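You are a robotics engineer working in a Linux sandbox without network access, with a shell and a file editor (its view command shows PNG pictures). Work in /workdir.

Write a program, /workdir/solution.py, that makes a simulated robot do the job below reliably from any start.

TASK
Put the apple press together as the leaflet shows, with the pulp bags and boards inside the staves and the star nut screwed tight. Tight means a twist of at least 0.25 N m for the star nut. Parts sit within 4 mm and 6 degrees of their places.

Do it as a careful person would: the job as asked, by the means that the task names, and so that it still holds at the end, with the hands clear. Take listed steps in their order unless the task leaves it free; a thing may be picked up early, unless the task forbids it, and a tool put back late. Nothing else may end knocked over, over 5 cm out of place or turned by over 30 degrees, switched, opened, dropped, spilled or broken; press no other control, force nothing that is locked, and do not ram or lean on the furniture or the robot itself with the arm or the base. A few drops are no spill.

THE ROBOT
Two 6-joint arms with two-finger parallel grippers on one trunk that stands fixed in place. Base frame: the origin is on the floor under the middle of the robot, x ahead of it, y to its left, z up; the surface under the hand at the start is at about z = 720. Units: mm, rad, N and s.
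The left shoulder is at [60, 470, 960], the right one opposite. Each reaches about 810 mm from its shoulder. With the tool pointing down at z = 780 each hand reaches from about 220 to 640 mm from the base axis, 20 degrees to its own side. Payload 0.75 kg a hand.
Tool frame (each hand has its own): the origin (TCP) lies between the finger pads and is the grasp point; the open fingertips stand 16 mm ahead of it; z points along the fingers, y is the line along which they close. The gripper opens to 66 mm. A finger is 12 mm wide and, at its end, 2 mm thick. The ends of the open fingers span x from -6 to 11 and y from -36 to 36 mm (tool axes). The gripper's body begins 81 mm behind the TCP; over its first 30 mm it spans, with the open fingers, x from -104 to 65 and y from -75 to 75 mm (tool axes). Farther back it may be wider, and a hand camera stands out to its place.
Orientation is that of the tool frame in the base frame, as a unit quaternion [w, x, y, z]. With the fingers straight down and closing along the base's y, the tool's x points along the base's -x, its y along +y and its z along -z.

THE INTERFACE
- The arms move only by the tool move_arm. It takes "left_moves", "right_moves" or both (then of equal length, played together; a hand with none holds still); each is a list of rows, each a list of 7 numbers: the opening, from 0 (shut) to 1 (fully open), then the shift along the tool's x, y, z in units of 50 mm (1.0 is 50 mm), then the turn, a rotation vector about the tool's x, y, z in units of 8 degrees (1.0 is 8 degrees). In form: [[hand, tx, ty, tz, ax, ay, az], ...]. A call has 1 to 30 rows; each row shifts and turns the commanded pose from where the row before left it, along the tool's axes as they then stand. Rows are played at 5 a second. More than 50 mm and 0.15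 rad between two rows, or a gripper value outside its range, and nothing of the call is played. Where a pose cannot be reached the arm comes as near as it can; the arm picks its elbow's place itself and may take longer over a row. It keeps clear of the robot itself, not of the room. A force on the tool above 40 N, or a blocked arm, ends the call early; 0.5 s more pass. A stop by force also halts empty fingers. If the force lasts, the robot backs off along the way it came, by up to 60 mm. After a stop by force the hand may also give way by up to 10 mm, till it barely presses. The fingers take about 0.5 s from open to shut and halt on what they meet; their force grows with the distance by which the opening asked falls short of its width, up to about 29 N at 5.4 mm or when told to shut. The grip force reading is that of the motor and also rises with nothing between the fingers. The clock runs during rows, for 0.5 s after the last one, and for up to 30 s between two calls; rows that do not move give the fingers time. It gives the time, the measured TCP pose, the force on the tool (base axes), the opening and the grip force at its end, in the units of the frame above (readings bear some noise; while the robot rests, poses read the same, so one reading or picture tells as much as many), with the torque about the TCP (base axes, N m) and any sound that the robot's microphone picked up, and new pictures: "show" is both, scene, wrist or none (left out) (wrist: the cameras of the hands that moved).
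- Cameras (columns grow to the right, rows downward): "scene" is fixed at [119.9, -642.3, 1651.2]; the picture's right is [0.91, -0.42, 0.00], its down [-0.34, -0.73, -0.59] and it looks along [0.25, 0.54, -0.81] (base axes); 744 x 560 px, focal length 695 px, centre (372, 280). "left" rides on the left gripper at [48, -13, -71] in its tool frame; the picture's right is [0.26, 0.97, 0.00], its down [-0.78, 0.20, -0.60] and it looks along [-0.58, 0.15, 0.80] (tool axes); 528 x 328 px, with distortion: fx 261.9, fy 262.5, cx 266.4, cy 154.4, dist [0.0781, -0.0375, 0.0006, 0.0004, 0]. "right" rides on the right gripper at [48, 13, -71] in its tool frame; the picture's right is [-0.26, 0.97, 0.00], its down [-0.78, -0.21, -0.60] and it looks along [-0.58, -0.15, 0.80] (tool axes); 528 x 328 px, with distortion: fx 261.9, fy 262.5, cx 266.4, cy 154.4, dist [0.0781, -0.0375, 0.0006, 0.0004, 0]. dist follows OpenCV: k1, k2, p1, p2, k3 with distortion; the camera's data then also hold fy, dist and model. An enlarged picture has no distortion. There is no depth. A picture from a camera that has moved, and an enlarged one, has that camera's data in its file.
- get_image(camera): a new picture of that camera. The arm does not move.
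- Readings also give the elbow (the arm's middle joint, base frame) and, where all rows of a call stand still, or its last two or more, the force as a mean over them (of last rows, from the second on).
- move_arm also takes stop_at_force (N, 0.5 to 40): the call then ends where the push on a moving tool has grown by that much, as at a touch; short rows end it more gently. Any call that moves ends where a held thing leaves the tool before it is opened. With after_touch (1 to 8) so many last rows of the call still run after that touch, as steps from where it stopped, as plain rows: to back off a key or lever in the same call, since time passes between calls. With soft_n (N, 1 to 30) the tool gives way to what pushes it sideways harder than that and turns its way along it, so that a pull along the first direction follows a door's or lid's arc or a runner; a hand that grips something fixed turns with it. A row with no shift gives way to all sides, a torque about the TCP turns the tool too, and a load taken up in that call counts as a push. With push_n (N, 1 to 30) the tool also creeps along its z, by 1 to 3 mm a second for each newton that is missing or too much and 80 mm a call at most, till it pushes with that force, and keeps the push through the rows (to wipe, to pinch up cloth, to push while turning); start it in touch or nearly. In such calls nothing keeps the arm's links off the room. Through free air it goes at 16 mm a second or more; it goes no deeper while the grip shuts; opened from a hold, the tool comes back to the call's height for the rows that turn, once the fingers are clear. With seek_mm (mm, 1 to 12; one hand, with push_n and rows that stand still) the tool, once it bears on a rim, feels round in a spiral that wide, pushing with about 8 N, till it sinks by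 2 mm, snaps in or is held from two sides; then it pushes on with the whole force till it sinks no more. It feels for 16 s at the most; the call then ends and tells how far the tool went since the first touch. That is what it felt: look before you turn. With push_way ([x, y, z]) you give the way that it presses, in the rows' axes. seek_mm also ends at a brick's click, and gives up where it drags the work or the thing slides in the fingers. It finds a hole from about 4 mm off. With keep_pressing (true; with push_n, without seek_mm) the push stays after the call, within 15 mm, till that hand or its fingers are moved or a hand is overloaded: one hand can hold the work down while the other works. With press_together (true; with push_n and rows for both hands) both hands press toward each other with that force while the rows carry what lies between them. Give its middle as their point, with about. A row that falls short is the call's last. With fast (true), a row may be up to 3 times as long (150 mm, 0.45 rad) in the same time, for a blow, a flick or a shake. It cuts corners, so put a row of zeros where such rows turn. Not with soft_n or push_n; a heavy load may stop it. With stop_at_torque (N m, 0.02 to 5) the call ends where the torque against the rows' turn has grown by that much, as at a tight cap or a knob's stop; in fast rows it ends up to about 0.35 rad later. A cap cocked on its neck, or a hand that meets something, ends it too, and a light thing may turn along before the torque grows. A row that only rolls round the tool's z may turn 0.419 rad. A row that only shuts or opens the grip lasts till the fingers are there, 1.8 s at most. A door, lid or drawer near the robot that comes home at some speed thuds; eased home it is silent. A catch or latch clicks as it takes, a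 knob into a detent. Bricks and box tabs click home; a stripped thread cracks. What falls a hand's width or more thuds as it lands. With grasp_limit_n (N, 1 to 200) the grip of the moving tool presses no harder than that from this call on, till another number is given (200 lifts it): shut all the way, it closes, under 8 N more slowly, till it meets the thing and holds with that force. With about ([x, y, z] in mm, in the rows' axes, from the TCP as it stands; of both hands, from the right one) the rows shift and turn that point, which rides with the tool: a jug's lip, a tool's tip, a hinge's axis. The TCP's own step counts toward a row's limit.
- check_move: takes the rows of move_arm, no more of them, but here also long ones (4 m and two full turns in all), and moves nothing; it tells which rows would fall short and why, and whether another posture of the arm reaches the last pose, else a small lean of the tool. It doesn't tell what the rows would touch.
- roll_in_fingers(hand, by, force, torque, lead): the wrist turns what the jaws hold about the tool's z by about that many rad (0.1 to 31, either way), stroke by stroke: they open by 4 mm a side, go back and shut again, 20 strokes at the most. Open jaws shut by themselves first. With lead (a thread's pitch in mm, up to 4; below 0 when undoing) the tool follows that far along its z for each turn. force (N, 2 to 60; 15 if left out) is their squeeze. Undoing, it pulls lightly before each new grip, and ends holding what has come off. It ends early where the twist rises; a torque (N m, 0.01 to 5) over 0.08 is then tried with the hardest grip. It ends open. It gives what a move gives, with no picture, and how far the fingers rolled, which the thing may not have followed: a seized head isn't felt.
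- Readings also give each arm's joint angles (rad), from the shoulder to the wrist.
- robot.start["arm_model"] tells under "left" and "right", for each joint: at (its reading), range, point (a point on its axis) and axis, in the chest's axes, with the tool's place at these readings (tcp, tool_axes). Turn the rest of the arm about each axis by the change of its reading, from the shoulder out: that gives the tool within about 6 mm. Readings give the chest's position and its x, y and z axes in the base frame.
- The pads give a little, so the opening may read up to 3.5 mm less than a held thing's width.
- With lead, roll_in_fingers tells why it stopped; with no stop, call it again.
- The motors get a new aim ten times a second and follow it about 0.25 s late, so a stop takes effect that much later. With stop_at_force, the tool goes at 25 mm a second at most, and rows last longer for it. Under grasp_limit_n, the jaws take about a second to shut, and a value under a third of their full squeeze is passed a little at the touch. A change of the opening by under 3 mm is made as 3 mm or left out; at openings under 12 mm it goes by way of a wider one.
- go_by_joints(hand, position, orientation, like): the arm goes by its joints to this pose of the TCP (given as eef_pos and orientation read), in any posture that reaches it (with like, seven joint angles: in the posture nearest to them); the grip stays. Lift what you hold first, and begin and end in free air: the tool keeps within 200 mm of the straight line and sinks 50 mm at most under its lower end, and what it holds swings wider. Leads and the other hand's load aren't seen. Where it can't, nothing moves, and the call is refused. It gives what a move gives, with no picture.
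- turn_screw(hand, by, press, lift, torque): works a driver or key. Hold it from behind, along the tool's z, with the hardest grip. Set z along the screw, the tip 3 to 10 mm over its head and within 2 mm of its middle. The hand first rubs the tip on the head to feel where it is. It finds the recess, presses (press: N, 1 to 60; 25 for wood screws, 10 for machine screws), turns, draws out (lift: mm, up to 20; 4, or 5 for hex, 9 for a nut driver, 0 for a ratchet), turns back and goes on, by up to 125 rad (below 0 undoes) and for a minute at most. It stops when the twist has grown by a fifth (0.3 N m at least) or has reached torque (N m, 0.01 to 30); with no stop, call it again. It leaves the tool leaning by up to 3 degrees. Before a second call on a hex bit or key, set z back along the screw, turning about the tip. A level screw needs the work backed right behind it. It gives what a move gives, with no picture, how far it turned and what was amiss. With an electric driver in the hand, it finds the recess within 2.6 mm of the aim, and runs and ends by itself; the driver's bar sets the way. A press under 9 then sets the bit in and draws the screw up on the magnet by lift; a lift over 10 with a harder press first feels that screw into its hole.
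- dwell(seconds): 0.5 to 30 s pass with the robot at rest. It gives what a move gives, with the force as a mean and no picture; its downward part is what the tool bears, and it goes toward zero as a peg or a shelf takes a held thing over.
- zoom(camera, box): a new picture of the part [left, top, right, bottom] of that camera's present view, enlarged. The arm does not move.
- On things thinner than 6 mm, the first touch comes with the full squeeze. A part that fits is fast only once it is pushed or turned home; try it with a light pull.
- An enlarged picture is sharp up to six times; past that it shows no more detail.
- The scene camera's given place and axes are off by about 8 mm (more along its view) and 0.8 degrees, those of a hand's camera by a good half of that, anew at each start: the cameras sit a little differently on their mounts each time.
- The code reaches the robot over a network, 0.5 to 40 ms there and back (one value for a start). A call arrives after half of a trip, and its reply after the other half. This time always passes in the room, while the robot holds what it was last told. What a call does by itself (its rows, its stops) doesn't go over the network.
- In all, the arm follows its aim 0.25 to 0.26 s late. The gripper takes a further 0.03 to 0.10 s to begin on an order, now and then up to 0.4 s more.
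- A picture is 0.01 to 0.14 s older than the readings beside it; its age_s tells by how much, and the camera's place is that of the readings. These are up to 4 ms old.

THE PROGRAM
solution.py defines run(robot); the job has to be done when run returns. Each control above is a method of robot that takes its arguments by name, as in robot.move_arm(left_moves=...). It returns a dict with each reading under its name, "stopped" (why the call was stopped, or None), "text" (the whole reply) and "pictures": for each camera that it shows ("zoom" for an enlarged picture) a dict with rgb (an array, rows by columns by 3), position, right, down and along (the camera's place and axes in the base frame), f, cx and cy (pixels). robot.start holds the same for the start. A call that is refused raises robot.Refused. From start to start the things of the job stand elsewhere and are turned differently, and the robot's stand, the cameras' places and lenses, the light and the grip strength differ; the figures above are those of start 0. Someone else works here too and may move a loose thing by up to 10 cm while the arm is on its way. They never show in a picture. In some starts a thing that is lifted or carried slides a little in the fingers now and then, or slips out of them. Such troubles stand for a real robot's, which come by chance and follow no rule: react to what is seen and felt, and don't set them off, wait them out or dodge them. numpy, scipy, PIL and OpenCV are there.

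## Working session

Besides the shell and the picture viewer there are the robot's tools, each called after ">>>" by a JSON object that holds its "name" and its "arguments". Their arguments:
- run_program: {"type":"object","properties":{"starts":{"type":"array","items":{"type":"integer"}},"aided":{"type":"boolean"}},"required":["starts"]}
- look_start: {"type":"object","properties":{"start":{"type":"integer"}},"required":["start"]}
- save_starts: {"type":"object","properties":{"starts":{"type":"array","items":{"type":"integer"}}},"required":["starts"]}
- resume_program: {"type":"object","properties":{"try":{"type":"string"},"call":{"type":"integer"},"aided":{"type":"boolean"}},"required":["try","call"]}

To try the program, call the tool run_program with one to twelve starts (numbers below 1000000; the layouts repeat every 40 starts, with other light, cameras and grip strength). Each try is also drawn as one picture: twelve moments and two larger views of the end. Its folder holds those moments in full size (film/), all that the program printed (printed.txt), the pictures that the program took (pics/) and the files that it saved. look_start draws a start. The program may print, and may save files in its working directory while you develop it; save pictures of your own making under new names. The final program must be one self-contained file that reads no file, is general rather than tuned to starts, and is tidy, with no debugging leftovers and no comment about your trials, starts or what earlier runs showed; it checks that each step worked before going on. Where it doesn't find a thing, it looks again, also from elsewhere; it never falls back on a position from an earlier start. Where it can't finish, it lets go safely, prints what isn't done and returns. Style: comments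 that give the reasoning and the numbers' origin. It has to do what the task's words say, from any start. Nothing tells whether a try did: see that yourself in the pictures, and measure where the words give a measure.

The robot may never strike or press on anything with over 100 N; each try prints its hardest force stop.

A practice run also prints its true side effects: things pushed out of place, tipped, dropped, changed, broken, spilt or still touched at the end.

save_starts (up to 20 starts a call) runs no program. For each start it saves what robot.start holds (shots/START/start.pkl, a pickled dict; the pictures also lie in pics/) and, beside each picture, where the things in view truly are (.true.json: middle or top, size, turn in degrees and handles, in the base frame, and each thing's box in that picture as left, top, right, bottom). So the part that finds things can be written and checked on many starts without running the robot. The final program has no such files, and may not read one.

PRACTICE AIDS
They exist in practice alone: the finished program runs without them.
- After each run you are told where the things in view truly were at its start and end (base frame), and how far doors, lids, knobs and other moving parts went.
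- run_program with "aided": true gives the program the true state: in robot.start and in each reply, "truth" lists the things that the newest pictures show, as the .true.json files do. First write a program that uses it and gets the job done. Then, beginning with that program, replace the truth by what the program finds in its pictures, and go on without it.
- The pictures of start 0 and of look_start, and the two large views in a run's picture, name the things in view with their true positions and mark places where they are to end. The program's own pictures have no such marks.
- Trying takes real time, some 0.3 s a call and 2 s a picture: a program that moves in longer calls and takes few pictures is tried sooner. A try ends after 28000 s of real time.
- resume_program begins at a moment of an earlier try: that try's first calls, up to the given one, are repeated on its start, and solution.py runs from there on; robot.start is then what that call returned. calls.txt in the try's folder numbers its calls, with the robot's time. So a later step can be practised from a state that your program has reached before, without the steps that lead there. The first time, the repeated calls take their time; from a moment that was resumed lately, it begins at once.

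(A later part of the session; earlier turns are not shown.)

```bash
cd /workdir; cat src/p45_pictures.py
```

```text
# ---------------------------------------------------------------- pictures

BINS = 8        # directions of edges that are told apart
# Each material's range of log(red / green), log(blue / green) and log(brightness), in sun and shade, once the
# camera's colour cast is taken off so that the table's first two come to TABLE_TINT.
COLOURS = {"red": ((0.8, 9), (-9, 9), (0, 9)),
           "oak": ((0.28, 0.68), (-2.2, -0.42), (0, 9)),
           "beech": ((0.19, 0.5), (-1.2, -0.26), (3.6, 9)),
           "walnut": ((0.28, 0.7), (-0.9, -0.18), (0, 4.55)),
           "cream": ((0.03, 0.18), (-0.75, -0.12), (3.8, 9)),
           "grey": ((-0.05, 0.12), (-0.2, 0.05), (3.9, 9)),
           "black": ((-0.12, 0.2), (-0.25, 0.18), (0, 4.45)),
           "white": ((-0.06, 0.12), (-0.16, 0.06), (4.8, 9)),
           "blue": ((-0.4, -0.03), (-0.12, 0.3), (3.7, 9))}
TABLE_TINT = np.array([-0.13, 0.07])


class Picture:
    """An enlarged (and so undistorted) picture.  While `frozen` is None its camera has not moved since."""

    def __init__(self, camera, data, robot_solids):
        self.camera, self.rgb = camera, data["rgb"]
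        self.given_f = data["f"]
        self.centre = np.array([data["cx"], data["cy"]], float) - 0.5     # pixel centres are whole numbers here
        self.size = np.array(self.rgb.shape[1::-1])
        self.robot_solids = robot_solids
        self.frozen = None
        self.maps = {}
        # The square root evens out the grain and the contrast between light and shade.
        self.image = cv2.GaussianBlur(np.sqrt(self.rgb.astype(np.float32) + 6), (0, 0), 0.8)
        if camera.cast is None:
            tints = self.tints(np.zeros(2))
            table = self.fitting(tints, "blue") > 0.9
            if table.mean() > 0.08:
                camera.cast = np.median(tints[:2, table], 1) - TABLE_TINT

    @property
    def T(self):
        return self.camera.T if self.frozen is None else self.frozen

    @property
    def f(self):
        return self.given_f * (1 + self.camera.scale)

    def freeze(self):
        self.frozen = self.T
        return self

    def pixels(self, points):
        """Where points (in the camera's axes) show."""
        return points[..., :2] / np.maximum(points[..., 2:], 1.0) * self.f + self.centre

    def shows(self, points, border=3):
        uv = self.pixels(points)
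        return (points[..., 2] > 20) & ((uv > border) & (uv < self.size - 1 - border)).all(-1)

    def edge_maps(self, blur):
        """For each direction, how clearly (0 to about 1) an edge across it runs near each pixel."""
        if 0 not in self.maps:
            self.maps[0] = oriented_edges(self.image)
        if blur not in self.maps:
            self.maps[blur] = np.array([cv2.GaussianBlur(m, (0, 0), blur) for m in self.maps[0]]) * blur * 1.6
        return self.maps[blur]

    def tints(self, cast):
        r, g, b = np.moveaxis(2 * np.log(self.image), 2, 0)
        return np.array([r - g - cast[0], b - g - cast[1], (r + g + b) / 3], np.float32)

    @staticmethod
    def fitting(tints, colour):
        fits = 1
        for value, (low, high), soft in zip(tints, COLOURS[colour], (0.05, 0.08, 0.3)):
            fits = fits * np.clip(np.minimum(value - low, high - value) / soft + 0.7, 0, 1)
        return fits

    def colour_map(self, colour):
        """How well (0 to 1) each pixel fits a material."""
        if colour not in self.maps:
            self.maps[colour] = self.fitting(self.tints((0, 0) if self.camera.cast is None else self.camera.cast), colour)
        return self.maps[colour]

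    def whole(self, uv):
        """Row and column of the pixels nearest to these places."""
        return tuple(np.clip(uv[..., i] + 0.5, 0, self.size[i] - 1).astype(np.int32) for i in (1, 0))

    def edges_across(self, uv, normals, reach):
        """The four strongest edges within `reach` px along each normal: how far along, and how clear."""
        steps = np.arange(-reach - 1, reach + 1.01, 0.5)
        profile = 0
        for aside in (-1.5, 0, 1.5):
            at = ((uv + aside * normals[:, ::-1] * [-1, 1])[:, None] + steps[:, None] * normals[:, None])
            profile = profile + cv2.remap(self.image, at.astype(np.float32), None, cv2.INTER_LINEAR,
                                          borderMode=cv2.BORDER_REPLICATE)
        slope = np.linalg.norm(profile[:, 4:] - profile[:, :-4], axis=2) / 3
        before, at, after = slope[:, :-2], slope[:, 1:-1], slope[:, 2:]
        peaks = at * ((at > before) & (at >= after))
        places = steps[3:-3] + 0.25 * (after - before) / np.maximum(2 * at - after - before, 1e-6) * (peaks > 0)
        best = np.argsort(-peaks, 1)[:, :4]
        strength = np.take_along_axis(peaks, best, 1) ** 2
        return np.take_along_axis(places, best, 1), strength / (strength + 0.5)


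def oriented_edges(image):
    """Thinned edges of a picture, sorted by the direction of their normal."""
    gx, gy = (cv2.Sobel(image, cv2.CV_32F, *d) / 4 for d in ((1, 0), (0, 1)))
    xx, yy, xy = (cv2.GaussianBlur(p.sum(2), (0, 0), 0.7) for p in (gx * gx, gy * gy, gx * gy))
    energy = cv2.magnitude(xx - yy, 2 * xy)
    double = cv2.phase(xx - yy, 2 * xy)
    ridge = np.clip(2.2 * (energy / (cv2.GaussianBlur(energy, (0, 0), 2.0) + 1e-4) - 1), 0, 1)
    clarity = ridge * energy / (energy + 0.25)
    return np.array([clarity * np.maximum(np.cos(double - 2 * math.pi * k / BINS), 0) ** 3 for k in range(BINS)],
                    np.float32)


def direction_bins(normals):
    return np.round(np.arctan2(normals[..., 1], normals[..., 0]) * BINS / math.pi).astype(int) % BINS


class Outline:
    """The edges of a mesh at pose T that a picture should show, and how they move with the mesh."""

    def __init__(self, picture, mesh, T, others):
        view = inv(picture.T)
        C = view @ T
        index, self.outer = mesh.edges_from(inv(C)[:3, 3])
        points = apply(C, mesh.points[index])
        seen = picture.shows(points)
        seen[seen] = ~hidden(points[seen], [(mesh, C)] + [(body, view @ at) for body, at in others])
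        index, self.outer = index[seen], self.outer[seen]
        points = apply(C, mesh.rounded(index, self.outer, inv(C)[:3, 3]))
        self.uv = picture.pixels(points)
        self.within = picture.pixels(points - 2.5 * mesh.outward[index] @ C[:3, :3].T)
        along = (picture.pixels(points + 0.1 * mesh.tangents[index] @ C[:3, :3].T) - self.uv) * 10
        length = np.linalg.norm(along, axis=1) + 1e-9
        self.normals = along[:, ::-1] * [-1, 1] / length[:, None]
        # Points closer than 4 px tell the same.
        self.weights = np.minimum(1, length * mesh.lengths[index] / 4) * np.where(self.outer, 1.0, mesh.relief)
        slope = np.concatenate([np.broadcast_to(np.eye(2), (len(index), 2, 2)),
                                -(points[:, :2] / points[:, 2:])[..., None]], 2)
        slope = slope * (picture.f / points[:, 2])[:, None, None] @ C[:3, :3]
        # Pixels for each of: the mesh's shift and turn in its own axes, and the focal length's error.
        self.motion = np.concatenate([slope, np.cross(mesh.points[index][:, None], slope),
                                      (self.uv - picture.centre)[..., None]], 2)
        self.across = np.einsum("ni,nij->nj", self.normals, self.motion)


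# What a picture's edges cannot tell, however many there are: the shapes are known only so well.
SHAPE_DOUBT = np.r_[spread(0.15, 0.08), 1e-4]
FROZEN_DOUBT = spread(1.0, 0.2)     # of a camera that has moved on since


class Fit:
    """A thing's pose fitted to the edges in some pictures.  Nothing is believed until accept()."""

    def __init__(self, thing, pictures, others, seed=0):
        self.thing, self.pictures, self.others = thing, pictures, others
        self.mesh, self.start, belief = thing.kind.mesh, thing.T, thing.belief
        back = adjoint(inv(self.start))
        n = 7 * len(pictures)
        # Seven quantities for each picture: the thing's error as seen from that camera, and the lens's.
        self.A, self.noise = np.zeros((n, len(belief.P))), np.diag(np.tile(SHAPE_DOUBT ** 2, len(pictures)))
        for k, picture in enumerate(pictures):
            rows = slice(7 * k, 7 * k + 6)
            self.A[rows] = back @ thing.twist()
            if picture.frozen is None:
                self.A[rows] -= back @ picture.camera.twist()
                self.A[7 * k + 6, picture.camera.block.stop - 1] = 1
            else:
                B = adjoint(inv(self.start) @ picture.T)
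                self.noise[rows, rows] += B @ np.diag(FROZEN_DOUBT ** 2) @ B.T
        self.prior = self.A @ belief.P @ self.A.T + self.noise
        self.root = np.linalg.cholesky(self.prior + 1e-12 * np.eye(n))
        self.random = np.random.default_rng(seed)
        self.score = self.amount = self.colour = self.surprise = 0.0
        self.delta, self.H, self.b = np.zeros(n), np.zeros((n, n)), np.zeros(n)
        self.search()

    def outlines(self, delta):
        """Each picture's outline of the thing, were its errors these."""
        out = []
        for picture, d in zip(self.pictures, delta.reshape(-1, 7)):
            outline = Outline(picture, self.mesh, moved(self.start, d), self.others + picture.robot_solids)
            outline.uv = outline.uv + outline.motion[..., 6] * d[6]
            out.append(outline)
        return out

    def search(self):
        """Try many poses that the belief allows on blurred edges, then refine the few best."""
        outlines = self.outlines(self.delta)
        if sum(o.weights.sum() for o in outlines) < 8:
            return
        swing = max(np.sqrt(np.square(o.across @ self.root[7 * k:7 * k + 7]).sum(1).mean())
                    for k, o in enumerate(outlines) if len(o.uv))
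        starts = [np.zeros(len(self.delta))]
        if swing > 1.5:
            starts = self.likely_poses(outlines, swing)
        best = max((self.refine(self.root @ z) for z in starts), key=lambda r: r[0])
        _, self.delta, self.H, self.b, self.score, self.colour, self.amount = best
        self.surprise = np.linalg.norm(np.linalg.solve(self.root, self.delta))

    def likely_poses(self, outlines, swing):
        blur = 2 if swing < 7 else 4 if swing < 20 else 7
        slopes = np.concatenate([o.across @ self.root[7 * k:7 * k + 7] for k, o in enumerate(outlines)])
        strength, axes = np.linalg.eigh(slopes.T @ slopes / len(slopes))
        strength, axes = np.sqrt(strength[strength > 0.1]), axes[:, strength > 0.1]     # px for one deviation

        def merit(w, blur):
            total = 0
            for k, (picture, o) in enumerate(zip(self.pictures, outlines)):
                some = slice(None, None, len(o.uv) // 160 + 1)
                motion = (o.motion[some] @ self.root[7 * k:7 * k + 7] @ axes).astype(np.float32)
                shifts = np.swapaxes(motion @ w.T.astype(np.float32), 1, 2)
                rows, columns = picture.whole(o.uv[some, None].astype(np.float32) + shifts)
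                found = picture.edge_maps(blur)[direction_bins(o.normals[some])[:, None], rows, columns]
                found += 0.3 * picture.colour_map(self.thing.kind.colour)[
                    picture.whole(o.within[some, None].astype(np.float32) + shifts)]
                total = total + o.weights[some] @ found * some.step
            return total / sum(o.weights.sum() for o in outlines) - 0.004 * np.square(w).sum(1)

        def distinct(w, value, count, px):
            kept = []
            for i in np.argsort(-value)[:300]:
                if len(kept) < count and all(np.linalg.norm((w[i] - k) * strength) > px for k in kept):
                    kept.append(w[i])
            return np.array(kept)

        w = self.random.normal(size=(3000, len(strength))) * np.linspace(0, 2.5, 3000)[:, None] ** 0.5
        w = distinct(w, merit(w, blur), 8, 1.5 * blur)
        for step, blur in ((1.0 * blur, blur), (0.6 * blur, blur), (0.6 * blur, min(blur, 4)), (1.5, 2), (0.8, 2)):
            tries = w[:, None] + self.random.normal(size=(len(w), 60, w.shape[1])) * np.minimum(
                step / strength / 1.5, 0.7) * np.linspace(0, 1.5, 60)[:, None]
            value = merit(tries.reshape(-1, w.shape[1]), blur).reshape(len(w), 60)
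            w, value = tries[np.arange(len(w)), value.argmax(1)], value.max(1)
        good = value > value.max() - 0.1
        return list(distinct(w[good], value[good], 3, 2.5) @ axes.T)

    def refine(self, delta):
        """Pull the outline onto the nearest edges, with a narrowing sense of what is near."""
        n = len(delta)
        for widths in ((3.0, 2.4, 2.0, 1.6), (1.6, 1.2, 1.0, 0.9, 0.9)):
            outlines, base = self.outlines(delta), delta
            found = [p.edges_across(o.uv, o.normals, math.ceil(2.5 * widths[0])) if len(o.uv) else None
                     for p, o in zip(self.pictures, outlines)]
            for width in widths:
                H, b, matched = np.zeros((n, n)), np.zeros(n), 0.0
                for k, (o, edges) in enumerate(zip(outlines, found)):
                    if edges is not None:
                        rows = slice(7 * k, 7 * k + 7)
                        miss = edges[0] - (o.across @ (delta - base)[rows])[:, None]
                        chance = edges[1] * np.exp(-0.5 * (miss / (1.3 * width)) ** 2)
                        total = chance.sum(1) + 1e-9
                        weight = o.weights * total / (total + 0.15)
                        matched += weight.sum()
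                        # Neighbouring points err alike, so each counts as a fifth.
                        weighted = o.across.T * (0.2 * weight / width ** 2)
                        H[rows, rows] = weighted @ o.across
                        b[rows] = weighted @ ((chance * miss).sum(1) / total + o.across @ delta[rows])
                delta = self.prior @ np.linalg.solve(np.eye(n) + H @ self.prior, b)
        amount = sum(o.weights.sum() for o in outlines)
        score = matched / max(amount, 8)
        colour = sum(o.weights @ p.colour_map(self.thing.kind.colour)[p.whole(o.within)]
                     for p, o in zip(self.pictures, outlines)) / max(amount, 8)
        unlikely = np.square(np.linalg.solve(self.root, delta)).sum()
        return score + 0.4 * colour - 0.003 * unlikely, delta, H, b, score, colour, amount

    @cached_property
    def likeness(self):
        """How surely (0 to 1) this is the thing: it has its colour, and clear edges in every direction.

        Wood grain or a board's rim can stand in for the edges of one direction, so the weaker ones count.
        """
        support, amounts = [0.0], [6.0]
        for p, o in zip(self.pictures, self.outlines(self.delta)):
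            bins = direction_bins(o.normals)
            clear = np.minimum(p.edge_maps(1)[(bins, *p.whole(o.uv))] / 0.6, 1)
            for k in range(BINS):
                amounts.append(o.weights[bins == k].sum() + 1e-9)
                support.append(o.weights[bins == k] @ clear[bins == k] / amounts[-1])
        order = np.argsort(support)
        share = np.diff(np.minimum(np.cumsum(np.array(amounts)[order]) / sum(amounts), 0.55), prepend=0) / 0.55
        return share @ np.array(support)[order] * min(1.0, 0.4 + 1.5 * self.colour) - 0.001 * self.surprise ** 2

    @property
    def T(self):
        """The pose that accept() would lead to."""
        P = self.thing.belief.P
        gain = P[self.thing.block] @ self.A.T @ np.linalg.inv(np.eye(len(self.b)) + self.H @ self.prior)
        return moved(self.start, gain @ self.b)

    def accept(self):
        self.thing.belief.learn(self.A, self.noise, self.H, self.b)
```

```bash
cd /workdir; cat src/p50_arm.py src/p60_cell.py
```

```text
# -------------------------------------------------------------------- arms

COUNT = 2 * math.pi / 4096      # the joints' readings come in these steps
# How far the links may truly stand from the readings: for good (rad), by their weight (rad per N m),
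# changing as the arm moves (rad), and all together (mm).  These make up the "some millimetres and
# 2 to 6 degrees" of the robot's description.
OFFSET_DOUBT = np.radians([1.2, 1.0, 1.0, 3.0, 2.2, 3.0])
SAG_DOUBT = np.radians([0, 0.03, 0.04, 0.35, 0.25, 0])
PLAY_DOUBT = np.array([0.7, 0.8, 0.9, 1.5, 1.5, 1.5]) * 1e-3
BASE_DOUBT = np.array([3.5, 3.5, 3.0])
# How far a joint stops short of its command (rad), measured by moving each way in free air: friction,
# the friction that comes with the load (per N m), and the give under the load (per N m).
FRICTION = np.array([2.0, 4.0, 8.0, 4.0, 4.0, 2.0]) * 1e-3
LOAD_FRICTION = np.array([0, 1.25, 0, 0, 0, 0]) * 1e-3
DROOP = np.array([0, 2.5, 1.8, 9.0, 9.0, 0]) * 1e-3
ROW_MM, ROW_RAD = 50.0, rad(8)      # the units of a row


class Interrupted(Exception):
    """A move of this arm was ended early by the robot."""

    def __init__(self, arm, why):
        super().__init__(why)
        self.arm = arm


def read_joints(reply, name):
    return np.round(np.delete(reply[name + "_joint angles"], 2) / COUNT) * COUNT


def eased(length):
    """Fractions of a way of `length` full rows, one for each row, starting and ending slowly."""
    n = 1
    while True:
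        k = np.arange(n)
        steps = np.minimum(1, np.minimum((k + 1) / 2.5, (n - k) / 3.5))
        if steps.sum() >= length:
            return np.cumsum(steps) / steps.sum()
        n += 1


class Arm:
    """One arm: where it truly is, and how to bring it to a true pose in spite of its soft joints."""

    def __init__(self, robot, belief, name):
        self.robot, self.belief, self.name = robot, belief, name
        self.sign = 1 if name == "right" else -1
        self.errors = np.zeros(27)          # offset, sag, play and rounding of each joint; shift of the whole arm
        self.doubt = np.r_[OFFSET_DOUBT, SAG_DOUBT, PLAY_DOUBT, [0.3 * COUNT] * 6, BASE_DOUBT]
        self.block = belief.join(self, self.doubt)
        self.reading = self.aim = self.goal = read_joints(robot.start, name)
        self.command = forward(self.sign, self.aim)
        self.width, self.opening = robot.start[name + "_width"], FULL_OPENING
        self.reply, self.cached = robot.start, None
        self.load, self.gripped = None, 0.0     # what it holds, and the opening read on taking that
        self.way = np.zeros(6)              # -1 to 1: which way each joint last went
        self.trim = np.zeros((2, 6))        # what the lag was lately seen to be beyond the above, each way
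        self.camera = Camera(belief, name, robot.start["pictures"][name], self)

    # Where it is.

    def correct(self, d):
        self.errors = self.errors + d
        self.cached = None

    def bend(self, q):
        """True joint angles less their readings, near the posture q."""
        offset, sag, play = self.errors[:18].reshape(3, 6)
        return offset + sag * weight_torques(self.sign, q) + play

    def frames_at(self, q):
        return [shift(*self.errors[24:]) @ F for F in link_frames(self.sign, q)]

    def tool_at(self, q):
        return shift(*self.errors[24:]) @ forward(self.sign, q)

    def joints_for(self, T):
        return inverse(self.sign, shift(*-self.errors[24:]) @ T)

    def state(self):
        if self.cached is None:
            q = self.reading + self.bend(self.reading) + self.errors[18:24]
            self.cached = q, self.tool_at(q)
        return self.cached

    @property
    def q(self):
        return self.state()[0]

    @property
    def tool(self):
        return self.state()[1]

    def twist(self):
        """How the tool's motion about the base origin depends on the errors."""
        J = joint_twists(self.sign, self.q)
        A = np.zeros((6, len(self.belief.P)))
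        A[:, self.block] = np.hstack([J, J * weight_torques(self.sign, self.reading), J, J, np.eye(6, 3)])
        return A

    def arrive(self, reading):
        """Take new joint readings; what was learnt of play and rounding fades with the way gone."""
        travel = np.abs(reading - self.reading)
        keep = np.r_[np.ones(12), np.exp(-(travel + 0.1 * travel.sum()) / 0.5), [travel.sum() < 1e-9] * 6, 1, 1, 1]
        self.belief.fade(self.block, keep, self.doubt)
        self.errors = self.errors * keep
        self.reading, self.cached = reading, None

    def solids(self, q=None, opening=None):
        return arm_solids(self.frames_at(self.q if q is None else q), self.width if opening is None else opening)

    def with_load(self, q):
        """The solids of the arm in the posture q, and of what it holds."""
        return self.solids(q) + (self.load.solids(self.tool_at(q) @ self.load.local) if self.load else [])

    # How it is moved.

    def lag(self, q, way):
        load = weight_torques(self.sign, q)
        usual = way * (FRICTION + LOAD_FRICTION * np.abs(load)) - DROOP * load
        return usual + self.trim[0] * (1 - way) / 2 + self.trim[1] * (1 + way) / 2

    def take(self, reply):
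        self.reply, self.width = reply, reply[self.name + "_width"]
        self.arrive(read_joints(reply, self.name))

    def anchor(self):
        """Rows count from the commanded pose, which no reading tells; go_by_joints sets it outright."""
        self.way = np.zeros(6)
        self.trim -= self.trim.mean(0)      # what both ways share is the command's drift, which ends here
        self.aim = self.reading + self.lag(self.reading, self.way)
        T = self.command = forward(self.sign, self.aim)
        x, y, z, w = Rotation.from_matrix(T[:3, :3]).as_quat().tolist()
        self.take(self.robot.go_by_joints(hand=self.name, position=T[:3, 3].tolist(), orientation=[w, x, y, z],
                                          like=np.insert(self.aim, 2, 0).tolist()))
        self.goal = self.reading

    def rows_to(self, aim):
        """Rows that take the command to these joint angles.  They count to three decimals only."""
        mm, deg = apart(self.command, forward(self.sign, aim))
        if mm > 48 or deg > 8.3:
            return self.rows_to((self.aim + aim) / 2) + self.rows_to(aim)
        step = inv(self.command) @ forward(self.sign, aim)
        row = np.round(np.r_[step[:3, 3] / ROW_MM, rotvec(step) / ROW_RAD], 3)
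        self.aim, self.command = aim, moved(self.command, row * np.repeat([ROW_MM, ROW_RAD], 3))
        return [[self.opening / FULL_OPENING] + row.tolist()]

    def rows_through(self, path):
        """Rows for true joint angles, one set a row; each command leads by the joint's expected lag."""
        rows = []
        for q in path:
            goal = q - self.bend(q)
            self.way = np.clip(self.way + (goal - self.goal) / 1e-3, -1, 1)
            self.goal = goal
            rows += self.rows_to(goal + self.lag(goal, self.way))
        return rows

    def send(self, rows, **options):
        for k in range(0, len(rows), 30):
            self.take(self.robot.move_arm(**{self.name + "_moves": rows[k:k + 30]}, **options))
            if self.reply["stopped"]:
                why = self.reply["stopped"]
                self.anchor()
                raise Interrupted(self, why)

    def follow(self, path, gain=0.5, **options):
        """Go through true joint angles.  That share (`gain`) of the lag left over is allowed for from then on."""
        gone = np.ptp([self.goal + self.bend(self.goal)] + list(path), axis=0) > 4e-3
        self.send(self.rows_through(path), **options)
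        miss = np.clip(self.goal - self.reading, -0.012, 0.012) * gone
        for side, way in zip(self.trim, (-1, 1)):
            side += gain * miss * np.where(self.way * way > 0, 1, 0.3)

    def leg(self, q0, q1, speed=1.0):
        """Joint angles, a row apart, straight from q0 to q1."""
        frames = forward(self.sign, np.linspace(q0, q1, 7))
        steps = np.array([apart(a, b) for a, b in zip(frames, frames[1:])]).max(0) * 6
        length = max(steps[0] / 44, steps[1] / 7.8, np.abs(q1 - q0).max() / 0.16)
        return list(q0 + eased(length / speed)[:, None] * (q1 - q0))

    def through(self, postures):
        return [q for a, b in zip(postures, postures[1:]) for q in self.leg(a, b, 0.8 if self.load else 1.0)]

    def line(self, A, B, speed=1.0):
        """Joint angles, a row apart, that take the tool straight from pose A to pose B."""
        mm, deg = apart(A, B)
        d = difference(B, A)
        return list(self.joints_for(np.array([nudged(A, d * s) for s in eased(max(mm / 44, deg / 7.8) / speed)])))

    def glide(self, *poses, speed=0.5, **options):
        """Take the tool straight through these poses."""
        poses = [self.tool_at(self.goal + self.bend(self.goal))] + list(poses)
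        self.follow([q for A, B in zip(poses, poses[1:]) for q in self.line(A, B, speed)], **options)

    def home_in(self, T, onward):
        """Come to pose T once more, every joint from the side that leads on to the pose `onward`.

        A joint that turns back stands still for a while and then slips, so all first draw back together.
        """
        q = self.joints_for(T)
        ahead = self.joints_for(onward) - q
        back = np.where(ahead < 0, 1, -1) * np.maximum(np.abs(ahead) * 8 / apart(T, onward)[0], 5e-3)
        self.follow([q + share * back for share in (1, 1, 0.55, 0.2, 0, 0)])

    def nudge(self, *shifts, **options):
        """Shift the command by each of these from where it is now (base axes).  In touch, its lead is a push."""
        T = forward(self.sign, self.aim)
        self.send([row for s in shifts for row in self.rows_to(inverse(self.sign, pose(s) @ T))], **options)
        self.goal = self.reading

    def set_opening(self, mm):
        self.opening = min(mm, FULL_OPENING)
        self.send(self.rows_to(self.aim))

    def pinch(self, width):
        """Shut the fingers.  Returns whether they hold something that wide (they give, so it reads a little less)."""
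        self.opening = 0
        self.send(self.rows_to(self.aim) * 3)
        return -5 < self.width - width < 3

    @property
    def dropped(self):
        return self.load is not None and self.width < self.gripped - 5


# ------------------------------------------------------------ the work cell

class Stuck(Exception):
    """A step could not be done; the text says which."""


TABLE_TOP = Solid(box(-400, 1400, -1200, 1200, TABLE - 100, TABLE))
STAND = Solid(box(-400, 170, -620, 620, 0, 835))            # what the arms are bolted to
# Till the things are found, all the room that they and the leaflet could fill is kept out of.
UNEXPLORED = [Solid(box(200, 1400, -800, 800, TABLE, TABLE + SPINDLE_TOP + 15)),
              Solid(box(580, 1400, -500, 500, TABLE, TABLE + 330))]
# Loose things may be moved unseen, and there is clutter.  None of it is higher than this.
HEADROOM = TABLE + 110
HOME = np.array([0.0, -0.65, 2.1, 0.0, 1.45, 0.0])           # drawn in over the stand, out of the other arm's way


def reachable(q, margin=0.0):
    return ((q > Q_LOW + margin) & (q < Q_HIGH - margin)).all(-1)


def effort(q0, q1):
    """About the seconds that a move between two postures takes."""
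    return (np.abs(q1 - q0) * [2.5, 2.5, 2.0, 1.3, 1.3, 1.3]).max(-1)


class Cell:
    """The robot and what it believes to be around it: looking, and moving without touching anything."""

    def __init__(self, robot):
        self.robot, self.belief = robot, Belief()
        self.arms = [Arm(robot, self.belief, name) for name in ("left", "right")]
        self.scene = Camera(self.belief, "scene", robot.start["pictures"]["scene"])
        self.cameras = [self.scene] + [arm.camera for arm in self.arms]
        self.things, self.unexplored = [], UNEXPLORED
        self.random = np.random.default_rng(0)

    def other(self, arm):
        return self.arms[arm is self.arms[0]]

    def add(self, kind, T, doubt):
        self.things.append(Thing(self.belief, kind, T, doubt))
        return self.things[-1]

    def all_of(self, kind):
        return [t for t in self.things if t.kind is kind]

    # Moving.

    def obstacles(self, arm, but=()):
        """All that this arm and its load must not touch; with no arm, all that is not the robot's or in its hands."""
        pairs = [(s, np.eye(4)) for s in [TABLE_TOP, STAND] + self.unexplored]
        pairs += [s for thing in self.things if thing not in but and thing.holder is None for s in thing.solids()]
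        return Placed(pairs + (self.other(arm).with_load(self.other(arm).q) if arm else []))

    def route(self, arm, q0, q1, margin=18.0):
        """Postures that lead from q0 to q1 by straight, free legs: the quickest of some detours, or None."""
        obstacles = self.obstacles(arm)
        ends = [Placed(arm.with_load(q)) for q in (q0, q1)]
        gaps = [end.gap(obstacles, margin) for end in ends]

        def free(a, b):
            n = int(effort(a, b) / 0.07) + 1
            for k in sorted(range(1, n + 1), key=lambda k: -(k & -k)):       # coarse to fine
                q = a + (b - a) * k / n
                solids = Placed(arm.with_load(q))
                # Where an end lies low, or closer to something than the margin, the way may too, near that end.
                height = min(end.low[:, 2].min() - 8 + 0.7 * np.linalg.norm((solids.low - end.low)[0, :2])
                             for end in ends)
                need = min([margin] + [g - 1.5 + 25 * effort(q, end) for g, end in zip(gaps, (q0, q1))])
                if solids.low[:, 2].min() < min(height, HEADROOM) or solids.gap(obstacles, margin) < need:
                    return False
            return True

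        lift = np.array([0, -1, 0, 0, 0, 0])
        ways = [[]] + [[(q0 + q1) / 2 + h * lift] for h in (0.1, 0.2, 0.35, 0.5)]
        ways += [[q0 + h * lift, q1 + h * lift] for h in (0.1, 0.2, 0.35, 0.55)]
        ways += [[q0 + (q1 - q0) * s + self.random.normal(size=6) * [0.3, 0.25, 0.3, 0.4, 0.4, 0.4] + 0.2 * lift
                  for s in shares] for shares in [(0.5,), (0.1, 0.9)] * 40]
        ways = [[q0] + way + [q1] for way in ways if all(reachable(q) for q in way)]
        for way in sorted(ways, key=lambda w: sum(effort(a, b) + 0.5 for a, b in zip(w, w[1:]))):
            if all(free(a, b) for a, b in zip(way, way[1:])):
                return way
        return None

    def go(self, arm, q):
        """Go to a posture; the other arm draws back first if it is in the way."""
        way, other = self.route(arm, arm.q, q), self.other(arm)
        if way is None and other.load is None and effort(other.q, HOME) > 0.2:
            other.follow(other.through(self.route(other, other.q, HOME) or []))
            way = self.route(arm, arm.q, q)
        way = way or self.route(arm, arm.q, q, 8.0)
        if way is None:
            raise Stuck(f"the {arm.name} arm finds no free way")
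        arm.follow(arm.through(way))

    # Looking.

    def robot_solids(self):
        solids = self.arms[0].solids() + self.arms[1].solids() + [(STAND, np.eye(4))]
        return solids + [(LIMBS[0], a.frames_at(a.q)[0]) for a in self.arms]

    def bodies(self, but=()):
        return [(t.kind.mesh, t.T) for t in self.things if t not in but and t.kind is not MAT]

    def picture(self, camera, points=None, border=12.0):
        """A new picture, enlarged (six times at most) to these points and `border` mm round them."""
        low, high = np.zeros(2), camera.size.astype(float)
        if points is not None:
            seen = apply(inv(camera.T), points)
            seen = seen[seen[:, 2] > 20]
            if len(seen):
                uv = seen[:, :2] / seen[:, 2:] * camera.f + camera.centre
                pad = border * camera.f / np.median(seen[:, 2])
                low, high = np.clip(uv.min(0) - pad, 0, high), np.clip(uv.max(0) + pad, 0, high)
        size = camera.size * np.clip(((high - low) / camera.size).max(), 1 / 6, 1)
        corner = np.clip((low + high - size) / 2, 0, camera.size - size)
        reply = self.robot.zoom(camera=camera.name, box=np.round(np.r_[corner, corner + size]).astype(int).tolist())
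        return Picture(camera, reply["pictures"]["zoom"], self.robot_solids())

    def fit(self, thing, pictures):
        return Fit(thing, pictures, self.bodies(but=[thing]))

    def in_sight(self, T, camera, points, bodies):
        """The share of the points that this camera would see from pose T."""
        view = inv(T)
        seen = apply(view, points)
        uv = seen[:, :2] / np.maximum(seen[:, 2:], 1) * camera.f + camera.centre
        inside = (seen[:, 2] > 40) & ((uv > 12) & (uv < camera.size - 12)).all(1)
        return np.mean(inside & ~hidden(seen, [(body, view @ at) for body, at in bodies]))

    def viewpoint(self, arm, points, distance, elevation=(35, 88), cost=None, share=0.8, but=(), avoid=None,
                  screens=None):
        """A free posture whose camera sees the points from within these distances (mm) and elevations (deg)."""
        n, camera = 1500, arm.camera
        azimuth, up = self.random.uniform(-math.pi, math.pi, n), np.radians(self.random.uniform(*elevation, n))
        along = -np.c_[np.cos(up) * np.cos(azimuth), np.cos(up) * np.sin(azimuth), np.sin(up)]
        right = np.cross(along, self.random.normal(size=(n, 3)))
        right /= np.linalg.norm(right, axis=1, keepdims=True)
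        T = np.tile(np.eye(4), (n, 1, 1))
        T[:, :3, :3] = np.stack([right, np.cross(along, right), along], 2)
        T[:, :3, 3] = np.mean(points, 0) - along * self.random.uniform(*distance, (n, 1))
        # The fingers stand in the picture's lower part, so the points are put above its middle.
        T = T @ turn(X, rad(-6 if arm.width > 50 else -21))
        q = arm.joints_for(T @ inv(camera.mount))
        T, q = T[reachable(q, 0.1)], q[reachable(q, 0.1)]
        costs = effort(arm.q, q) + (cost(T, q) if cost else 0)
        obstacles = self.obstacles(arm)
        bodies = self.bodies(but) + (screens or self.other(arm).solids()) + [(STAND, np.eye(4))]
        for k in np.argsort(costs)[:150]:
            solids = Placed(arm.with_load(q[k]))
            if (solids.low[:, 2].min() > HEADROOM and solids.gap(obstacles, 25) >= 25
                    and (avoid is None or solids.gap(avoid, 45) >= 45)
                    and self.in_sight(T[k], camera, points, bodies + solids.pairs[:2]) >= share):
                return q[k]
        return None
```

```bash
cd /workdir; cat src/p65_search.py src/p70_grasps.py src/p74_plans.py
```

```text
# --------------------------------------------------------------- searching

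def unhidden(picture, points, bodies=()):
    """Which points (base axes) a picture shows, not behind the robot or these bodies."""
    view = inv(picture.T)
    seen = apply(view, points)
    shown = picture.shows(seen)
    shown[shown] = ~hidden(seen[shown], [(b, view @ T) for b, T in picture.robot_solids + list(bodies)])
    return shown


def sketch(picture, mesh, T):
    """A few points of a mesh's edges as a picture would show them, relative to the mesh's middle."""
    C = inv(picture.T) @ T
    index, outer = mesh.edges_from(inv(C)[:3, 3])
    points, outward = apply(C, mesh.points[index]), mesh.outward[index] @ C[:3, :3].T
    uv = picture.pixels(points)
    along = picture.pixels(points + 0.1 * mesh.tangents[index] @ C[:3, :3].T) - uv
    weights = np.cumsum(np.linalg.norm(along, axis=1) * mesh.lengths[index] * np.where(outer, 1.0, 0.5))
    count = int(30 + mesh.radius / 2)
    some = np.searchsorted(weights, (np.arange(count) + 0.5) / count * weights[-1])
    middle = picture.pixels(apply(C, mesh.middle))
    return (uv[some] - middle, direction_bins(along[some, ::-1] * [-1, 1]),
            picture.pixels(points[some] - 3 * outward[some]) - middle,
            picture.pixels((points + 5 * outward)[some[outer[some]]]) - middle)


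def search(kind, pictures, region, level, count, rests=None):
    """The likeliest poses of a thing that lies at about this level in (x from, to, y from, to), best first.

    Wherever the pictures show its colour, its edges are laid over them in every way that it can lie.
    """
    mesh, found = kind.mesh, []
    step = max(4.0, mesh.radius / 25)
    grid = np.stack(np.meshgrid(np.arange(*region[:2], step), np.arange(*region[2:], step)), -1).reshape(-1, 2)
    for rest, period in rests or kind.rests:
        places = np.c_[grid, np.full(len(grid), level + apply(rest, mesh.middle)[2])]
        shown = np.array([unhidden(p, places) for p in pictures])
        pixels = np.array([p.pixels(apply(inv(p.T), places)) for p in pictures], np.float32)
        px_per_mm = [p.f / np.linalg.norm(places[s] - p.T[:3, 3], axis=1).mean() if s.any() else 1
                     for p, s in zip(pictures, shown)]
        coloured = np.array([cv2.blur(p.colour_map(kind.colour), (int(1.6 * mesh.radius * k) + 1,) * 2)[p.whole(uv)]
                             for p, uv, k in zip(pictures, pixels, px_per_mm)]) > 0.16
        worth = np.flatnonzero((coloured & shown).sum(0) > 0.65 * shown.sum(0))
        turns = math.ceil(period * mesh.radius / (1.9 * step))
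        ways = [turn(Z, period * k / turns) @ rest for k in range(turns)]
        # Within a tile the thing looks the same but for a shift.
        tiles = np.unique(grid[worth] // (20 * step), axis=0, return_inverse=True)[1].ravel()
        for tile in np.unique(tiles):
            here = worth[tiles == tile]
            merit, views = np.zeros((turns, len(here))), np.full(len(here), 0.6)
            centre = shift(*grid[here].mean(0), level)
            for v in np.argsort(-shown[:, here].mean(1) * np.minimum(px_per_mm, 1.2))[:5]:
                if shown[v, here].any():
                    p, at, seen = pictures[v], pixels[v, here][:, None], shown[v, here]
                    edges = p.edge_maps(min((2, 4, 7), key=lambda b: abs(b - 0.75 * step * px_per_mm[v])))
                    colour = p.colour_map(kind.colour)
                    views += seen
                    for k, way in enumerate(ways):
                        uv, bins, within, without = sketch(p, mesh, centre @ way)
                        merit[k] += seen * (edges[(bins, *p.whole(at + uv))].mean(1)
                                            + 0.4 * colour[p.whole(at + within)].mean(1)
                                            - 0.15 * colour[p.whole(at + without)].mean(1))
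            merit /= views
            for i in np.argsort(-merit.max(0))[:6]:
                found.append((merit[:, i].max(), shift(*grid[here[i]], level) @ ways[merit[:, i].argmax()], id(rest)))
    kept = []
    for merit, T, rest in sorted(found, key=lambda f: -f[0]):
        if len(kept) < count and all(r != rest or apart(T @ shift(*mesh.middle), K @ shift(*mesh.middle))[0]
                                     > 0.3 * mesh.radius for K, r in kept):
            kept.append((T, rest))
    return [T for T, _ in kept]


# ------------------------------------------------------------------ grasps

PAD = np.array([3.0, 0.0, 10.0])    # the middle of the finger pads, in the tool's axes
BACK = 42.0                         # mm that the open hand comes in and draws off along its fingers


class Grasps:
    """The ways to pinch a kind of thing, and the turns after which the thing is the same as before.

    Each of `lines` is (point between the pads, closing direction, width, cost).  The hand comes from above,
    leaning about the closing direction by each of `tilts` (degrees), and either way round.
    """

    def __init__(self, kind, lines, tilts, period):
        self.period = rad(period)
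        self.symmetries = np.array([turn(Z, rad(a)) for a in range(0, 360, period)])
        body, rows = Placed([(s, np.eye(4)) for s in kind.solids]), []
        for point, closing, width, cost in lines:
            for tilt in tilts:
                ahead = rot(closing * rad(tilt)) @ -Z
                for y in (closing, -closing):
                    R = np.c_[np.cross(y, ahead), y, ahead]
                    G = pose(point - R @ PAD, R)
                    if Placed(hand_solids(G, width)[2:]).gap(body, 6) >= 6:
                        rows.append((G, width, cost))
        self.poses, self.widths, self.costs = (np.array(column) for column in zip(*rows))

    def only(self, G, width):
        """The same thing with this one grasp."""
        single = copy.copy(self)
        single.poses, single.widths, single.costs = G[None], np.array([width]), np.zeros(1)
        return single


def half_round_lines(r, flat, z):
    """From flat to round face.  The spindle stands at the flat's middle, so the finger has to go in beside it."""
    lines = []
    for x in (0, 11, -11, 16, -16, 21, -21):
        top = math.sqrt(r * r - max(abs(x) - 3, 0) ** 2)
        lines.append(((x, (top + flat) / 2, z), Y, top - flat, abs(x) / 20))
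    return lines


TILTS = range(-80, 81, 8)
GRASPS = {
    STAVE: Grasps(STAVE, [((0, 0, STAVE_LENGTH - 8), X, 10, 0), ((0, 0, STAVE_LENGTH - 8), Y, 22, 0.8)], TILTS, 180),
    BAG: Grasps(BAG, half_round_lines(50, 9, 76), TILTS, 360),
    BOARD: Grasps(BOARD, half_round_lines(52, 8, 10.5), TILTS, 360),
    BLOCK: Grasps(BLOCK, [((0, 0, 21), X, 56, 0)], TILTS, 15),
    WASHER: Grasps(WASHER, [((0, 0, 8.5), X, 42, 0)], TILTS, 15),
    NUT: Grasps(NUT, [((0, 0, 22), Y, 49, 0), ((0, 0, 22), X, 56, 0.6)], TILTS, 60),
    HOOP: Grasps(HOOP, [((66, 0, 35), X, 7, 0)], TILTS, 180)}


def strain(q, tools):
    """What speaks against postures: a leaning hand, and joints near their ends or the arm near its full stretch."""
    tilt = np.arccos(np.clip(-tools[..., 2, 2], -1, 1))
    room = np.minimum(q - Q_LOW, Q_HIGH - q)
    cost = 0.5 * tilt ** 2 + (np.maximum(0, 1 - room / [0.2, 0.2, 0.4, 0.4, 0.3, 0.3]) ** 2).sum(-1)
    return np.where(reachable(q, 0.03), cost, np.inf)


class Berth:
    """A pose at which a thing is taken or left, and what each grasp of each arm would cost there.

    `way` are the shifts (base axes) that lead the held thing from there into free air, `room` is how far each
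    open finger stands off the thing, `toll` is what speaks against the berth itself, and the hand has to be able
    to turn the thing there by the angle `stroke`, clockwise.
    """

    def __init__(self, cell, thing, T, way, room, toll=0.0, seat=None, stroke=0.0):
        self.cell, self.thing, self.T, self.room, self.toll, self.seat = cell, thing, T, room, toll, seat
        self.way, self.grasps, self.known, self.stroke = [pose(w) for w in way], GRASPS[thing.kind], {}, stroke

    def survey(self, arm, grasps):
        """Postures and their strain for every symmetry and grasp, heedless of obstacles."""
        if (arm, grasps) not in self.known:
            tools = (self.T @ grasps.symmetries)[:, None] @ grasps.poses
            turned = [self.T @ turn(Z, -a) @ inv(self.T) @ tools for a in np.arange(self.stroke, 0.01, -rad(20))]
            tools = np.array([w @ tools for w in self.way[::-1]] + [tools @ shift(z=-BACK), tools] + turned[::-1]
                             + [t @ shift(z=-BACK) for t in turned[:1]])
            q = arm.joints_for(tools)
            steady = np.abs(np.diff(q, axis=0)).max((0, 3)) < 1.0
            cost = strain(q, tools)
            self.known[arm, grasps] = q, np.where(steady, (cost[len(self.way) + 1] + cost.max(0)) / 2 + self.toll, np.inf)
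        return self.known[arm, grasps]

    @cached_property
    def obstacles(self):
        return self.cell.obstacles(None, but=[self.thing])

    def least(self, arm, grasps):
        """For each grasp, what it costs at the very least."""
        return self.survey(arm, grasps)[1].min(0)

    def cost(self, arm, grasps, k):
        """What grasp k costs with the obstacles in mind, and the symmetry to use."""
        if (arm, grasps, k) not in self.known:
            q, strains = self.survey(arm, grasps)
            width, best = grasps.widths[k], (np.inf, 0)
            for s in np.argsort(strains[:, k]):
                if strains[s, k] >= best[0]:
                    break
                fingers = 6.0
                for n, posture in list(enumerate(q[:, s, k]))[::-1]:
                    solids = arm.solids(posture, min(width + 2 * self.room * (n >= len(self.way)), FULL_OPENING))
                    fingers = Placed(solids[:2]).gap(self.obstacles, fingers)
                    if fingers < 1 or Placed(solids[2:]).gap(self.obstacles, 8) < 8:
                        break
                else:
                    best = min(best, (strains[s, k] + 1.5 * (1 - fingers / 6) ** 2, s))
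            self.known[arm, grasps, k] = best
        return self.known[arm, grasps, k]


class Held:
    """Stands in for a berth where the thing is in a hand already, or where any grasp will do."""

    def __init__(self, thing, grasps):
        self.thing, self.grasps, self.T = thing, grasps, thing.T

    def least(self, arm, grasps):
        return np.full(len(grasps.poses), 0 if self.thing.holder in (arm, None) else np.inf)

    def cost(self, arm, grasps, k):
        return 0.0, 0


class Transfer:
    """The cheapest way, if it costs less than `bound`, for an arm to bring a thing from a source to a target."""

    def __init__(self, arms, pairs, bound=np.inf):
        self.cost = np.inf
        options = []
        for source, target in pairs:
            for arm in arms:
                least = source.least(arm, source.grasps) + target.least(arm, source.grasps) + source.grasps.costs
                options += [(least[k], k, arm, source, target) for k in np.flatnonzero(least < bound)]
        for least, k, arm, source, target in sorted(options, key=lambda o: o[0]):
            if least >= self.cost:
                break
            grasps = source.grasps
            there, end = target.cost(arm, grasps, k)
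            here, start = source.cost(arm, grasps, k) if there < np.inf else (0, 0)
            if here + there + grasps.costs[k] < min(self.cost, bound):
                self.cost, self.width = here + there + grasps.costs[k], grasps.widths[k]
                self.arm, self.source, self.target = arm, source, target
                # The tool's pose in the thing's axes, and the thing's pose when it is put down.
                self.grasp = grasps.symmetries[start] @ grasps.poses[k]
                self.goal = target.T @ grasps.symmetries[end] @ inv(grasps.symmetries[start])

    def __bool__(self):
        return bool(self.cost < np.inf)


# ------------------------------------------------------------------- plans

class Seat:
    """A part's place in the press, given in the pan's axes.

    The part begins to enter it `mouth` mm higher up and has to be `within` so many mm of its line by then.
    Each of `ways` is (cost, points in the seat's axes from just over the mouth out into free air), and each
    of `strokes` is (cost, angle by which the part is turned there before it is let go).
    """

    def __init__(self, kind, local, mouth, within, room, ways, strokes=((0, 0),)):
        self.kind, self.local, self.mouth, self.within, self.room = kind, local, mouth, within, room
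        self.ways, self.strokes = ways, strokes


def on_spindle(kind, z):
    mouth = SPINDLE_TOP - z
    return Seat(kind, shift(z=z), mouth, 0.9, 5, [(0, [(0, 0, mouth + 4.5), (0, 0, mouth + 32)]),
                                                  (0.4, [(0, 0, mouth + 4.5), (0, 0, mouth + 16)])])


# A stave that came straight down could catch on the board, 4 mm beside it.  So it comes in low: from outside
# or, where the arm is too short for that, from the side on which there is no stave yet.
STAVE_WAYS = [(toll + extra, [(0, 0, 23), (2, 0, high - 2), (x, y, high)])
              for high, extra in ((55, 0), (36, 0.3)) for x, y, toll in ((22, 0, 0), (9, 22, 0.2), (9, -22, 0.2))]
BAG_SEATS = [Seat(BAG, turn(Z, a) @ shift(z=FLOOR), 18.5, 1.3, 3, [(0, [(0, 0, 24), (0, 0, 42), (0, 25, 45)])])
             for a in (0, math.pi)]
BOARD_SEATS = [Seat(BOARD, turn(Z, a) @ shift(z=115), 0, 1.3, 3, [(0, [(0, 0, 6), (0, 0, 24), (0, 25, 27)])])
               for a in (0, math.pi)]
STAVE_SEATS = [Seat(STAVE, turn(Z, rad(30 * k)) @ shift(POCKET_RADIUS, 0, FLOOR), 18.5, 0.9, 3, STAVE_WAYS)
               for k in range(12)]
HOOP_SEAT = Seat(HOOP, shift(z=132), 18, 0.9, 4, [(0, [(0, 0, 22), (0, 0, 68)])])
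BLOCK_SEAT, WASHER_SEAT = on_spindle(BLOCK, 131), on_spindle(WASHER, 159.5)
# The nut is first set on the spindle's top.  It is turned by whole sixths, so that the grip is the same each time.
STROKES = [(0, rad(120)), (0.8, rad(60))]
NUT_SEAT = Seat(NUT, shift(z=SPINDLE_TOP - 1), 0, 0.9, 8.5, [(0, [(0, 0, 5.5), (0, 0, 30)])], STROKES)
# The leaflet's steps 2 to 9.  Within a step the order is free.
STEPS = [BAG_SEATS, BOARD_SEATS, STAVE_SEATS[:6], STAVE_SEATS[6:], [HOOP_SEAT], [BLOCK_SEAT], [WASHER_SEAT], [NUT_SEAT]]
DETOUR = 2.0        # what it costs to put a thing down on the way and take it anew


class Planner(Survey):
    """Choosing the order of the parts, and for each the arm, the grasp and any stop on the way."""

    def __init__(self, robot):
        super().__init__(robot)
        self.shunned = []       # places that proved not to be bare table

    def loose(self, kind):
        return [t for t in self.all_of(kind) if t.seat is None]

    def sources(self, things):
        sources = []
        for thing in things:
            if thing.holder:
                sources.append(Held(thing, GRASPS[thing.kind].only(inv(thing.local), thing.holder.width + 1)))
            else:
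                # What the other arm might reach as well is left for it.
                toll = 0.0005 * (900 - max(np.linalg.norm(centre(thing) - shoulder(a.sign)) for a in self.arms))
                sources.append(Berth(self, thing, thing.T, [(0, 0, 20), (0, 0, 45)], 8.5, max(toll, 0)))
        return sources

    def berths(self, seat, thing):
        T = self.pan.T @ seat.local
        berths = [Berth(self, thing, T, np.array(way) @ T[:3, :3].T, seat.room, toll + extra, seat, stroke)
                  for toll, way in seat.ways for extra, stroke in seat.strokes]
        return [b for b in berths if Placed(thing.solids(b.way[-1] @ T)).gap(b.obstacles, 8) >= 8]

    def order(self, seats):
        """The seats in an order in which no part stands in the way of a later one.

        It is found backwards: with all of them filled, the part that is easiest to take out goes in last.
        """
        things, order = list(self.things), []
        parts = {seat: copy.copy(self.probe) for seat in seats}
        for seat, part in parts.items():
            part.kind, part.local = seat.kind, self.pan.T @ seat.local

        def cost(seat):
            anyhow = Held(parts[seat], GRASPS[seat.kind])
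            return Transfer(self.arms, [(anyhow, berth) for berth in self.berths(seat, parts[seat])]).cost

        while parts:
            self.things = things + list(parts.values())
            order.insert(0, min(parts, key=cost))
            del parts[order[0]]
        self.things = things
        return order

    def level_at(self, x, y, radius):
        """The height of the table or work board at a place, or None if there is an edge within the radius."""
        for board in self.all_of(MAT) + self.all_of(TRAY):
            corners, at = board.kind.solids[0].corners[:, :2], apply(inv(board.T), (x, y, TABLE))[:2]
            inside = np.minimum(at - corners.min(0), corners.max(0) - at).min()
            if inside > -radius:
                return BOARD_TOP if inside > radius else None
        return TABLE

    def stations(self, thing):
        """Berths at which a thing can stand upright for a moment, round the pan and clear of everything."""
        mesh, stations = thing.kind.mesh, []
        radius = np.linalg.norm((mesh.corners - mesh.middle)[:, :2], axis=1).max()
        others = Placed([s for t in self.things if t is not thing and not t.holder
                         for s in t.solids()[t.kind in (MAT, TRAY):]] + [(STAND, np.eye(4))])
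        column = Solid(prism(circle(radius, 8), 0, 100))
        turns = np.arange(0, GRASPS[thing.kind].period - 0.01, rad(30))
        for x, y in self.pan.T[:2, 3] + np.mgrid[-140:141:35, -280:281:35].reshape(2, -1).T:
            level = self.level_at(x, y, radius + 6)
            if level and all(math.hypot(x - p[0], y - p[1]) > 45 for p in self.shunned):
                gap = Placed([(column, shift(x, y, level))]).gap(others, 45)
                stations += [Berth(self, thing, shift(x, y, level) @ turn(Z, a) @ shift(*-mesh.middle[:2]),
                                   [(0, 0, 6), (0, 0, 36)], 6, (45 - gap) / 60) for a in turns if gap > 15]
        return stations

    def plan(self, seat, things, detour=DETOUR):
        """The first transfer on the cheapest way of one of these things to a seat, directly or by a station."""
        sources, targets = self.sources(things), self.berths(seat, things[0])
        best = Transfer(self.arms, [(s, t) for s in sources for t in targets])
        if best.cost < detour + 0.5:
            return best
        total = best.cost
        source = min(sources, key=lambda s: Transfer(self.arms, [(s, Held(s.thing, s.grasps))]).cost)
        stations = self.stations(source.thing)
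        stations.sort(key=lambda s: s.toll + self.random.random()
                      + max(np.linalg.norm(s.T[:3, 3] - shoulder(a.sign)) for a in self.arms) / 300)
        for n, station in enumerate(stations):
            if n >= 150 and total < np.inf:
                break
            first = Transfer(self.arms, [(source, station)], total - detour)
            if first:
                second = Transfer(self.arms, [(station, t) for t in targets], total - detour - first.cost)
                if second:
                    best, total = first, first.cost + second.cost + detour
        if not best:
            raise Stuck(f"no way was found to bring a {seat.kind.name} to its place")
        return best
```

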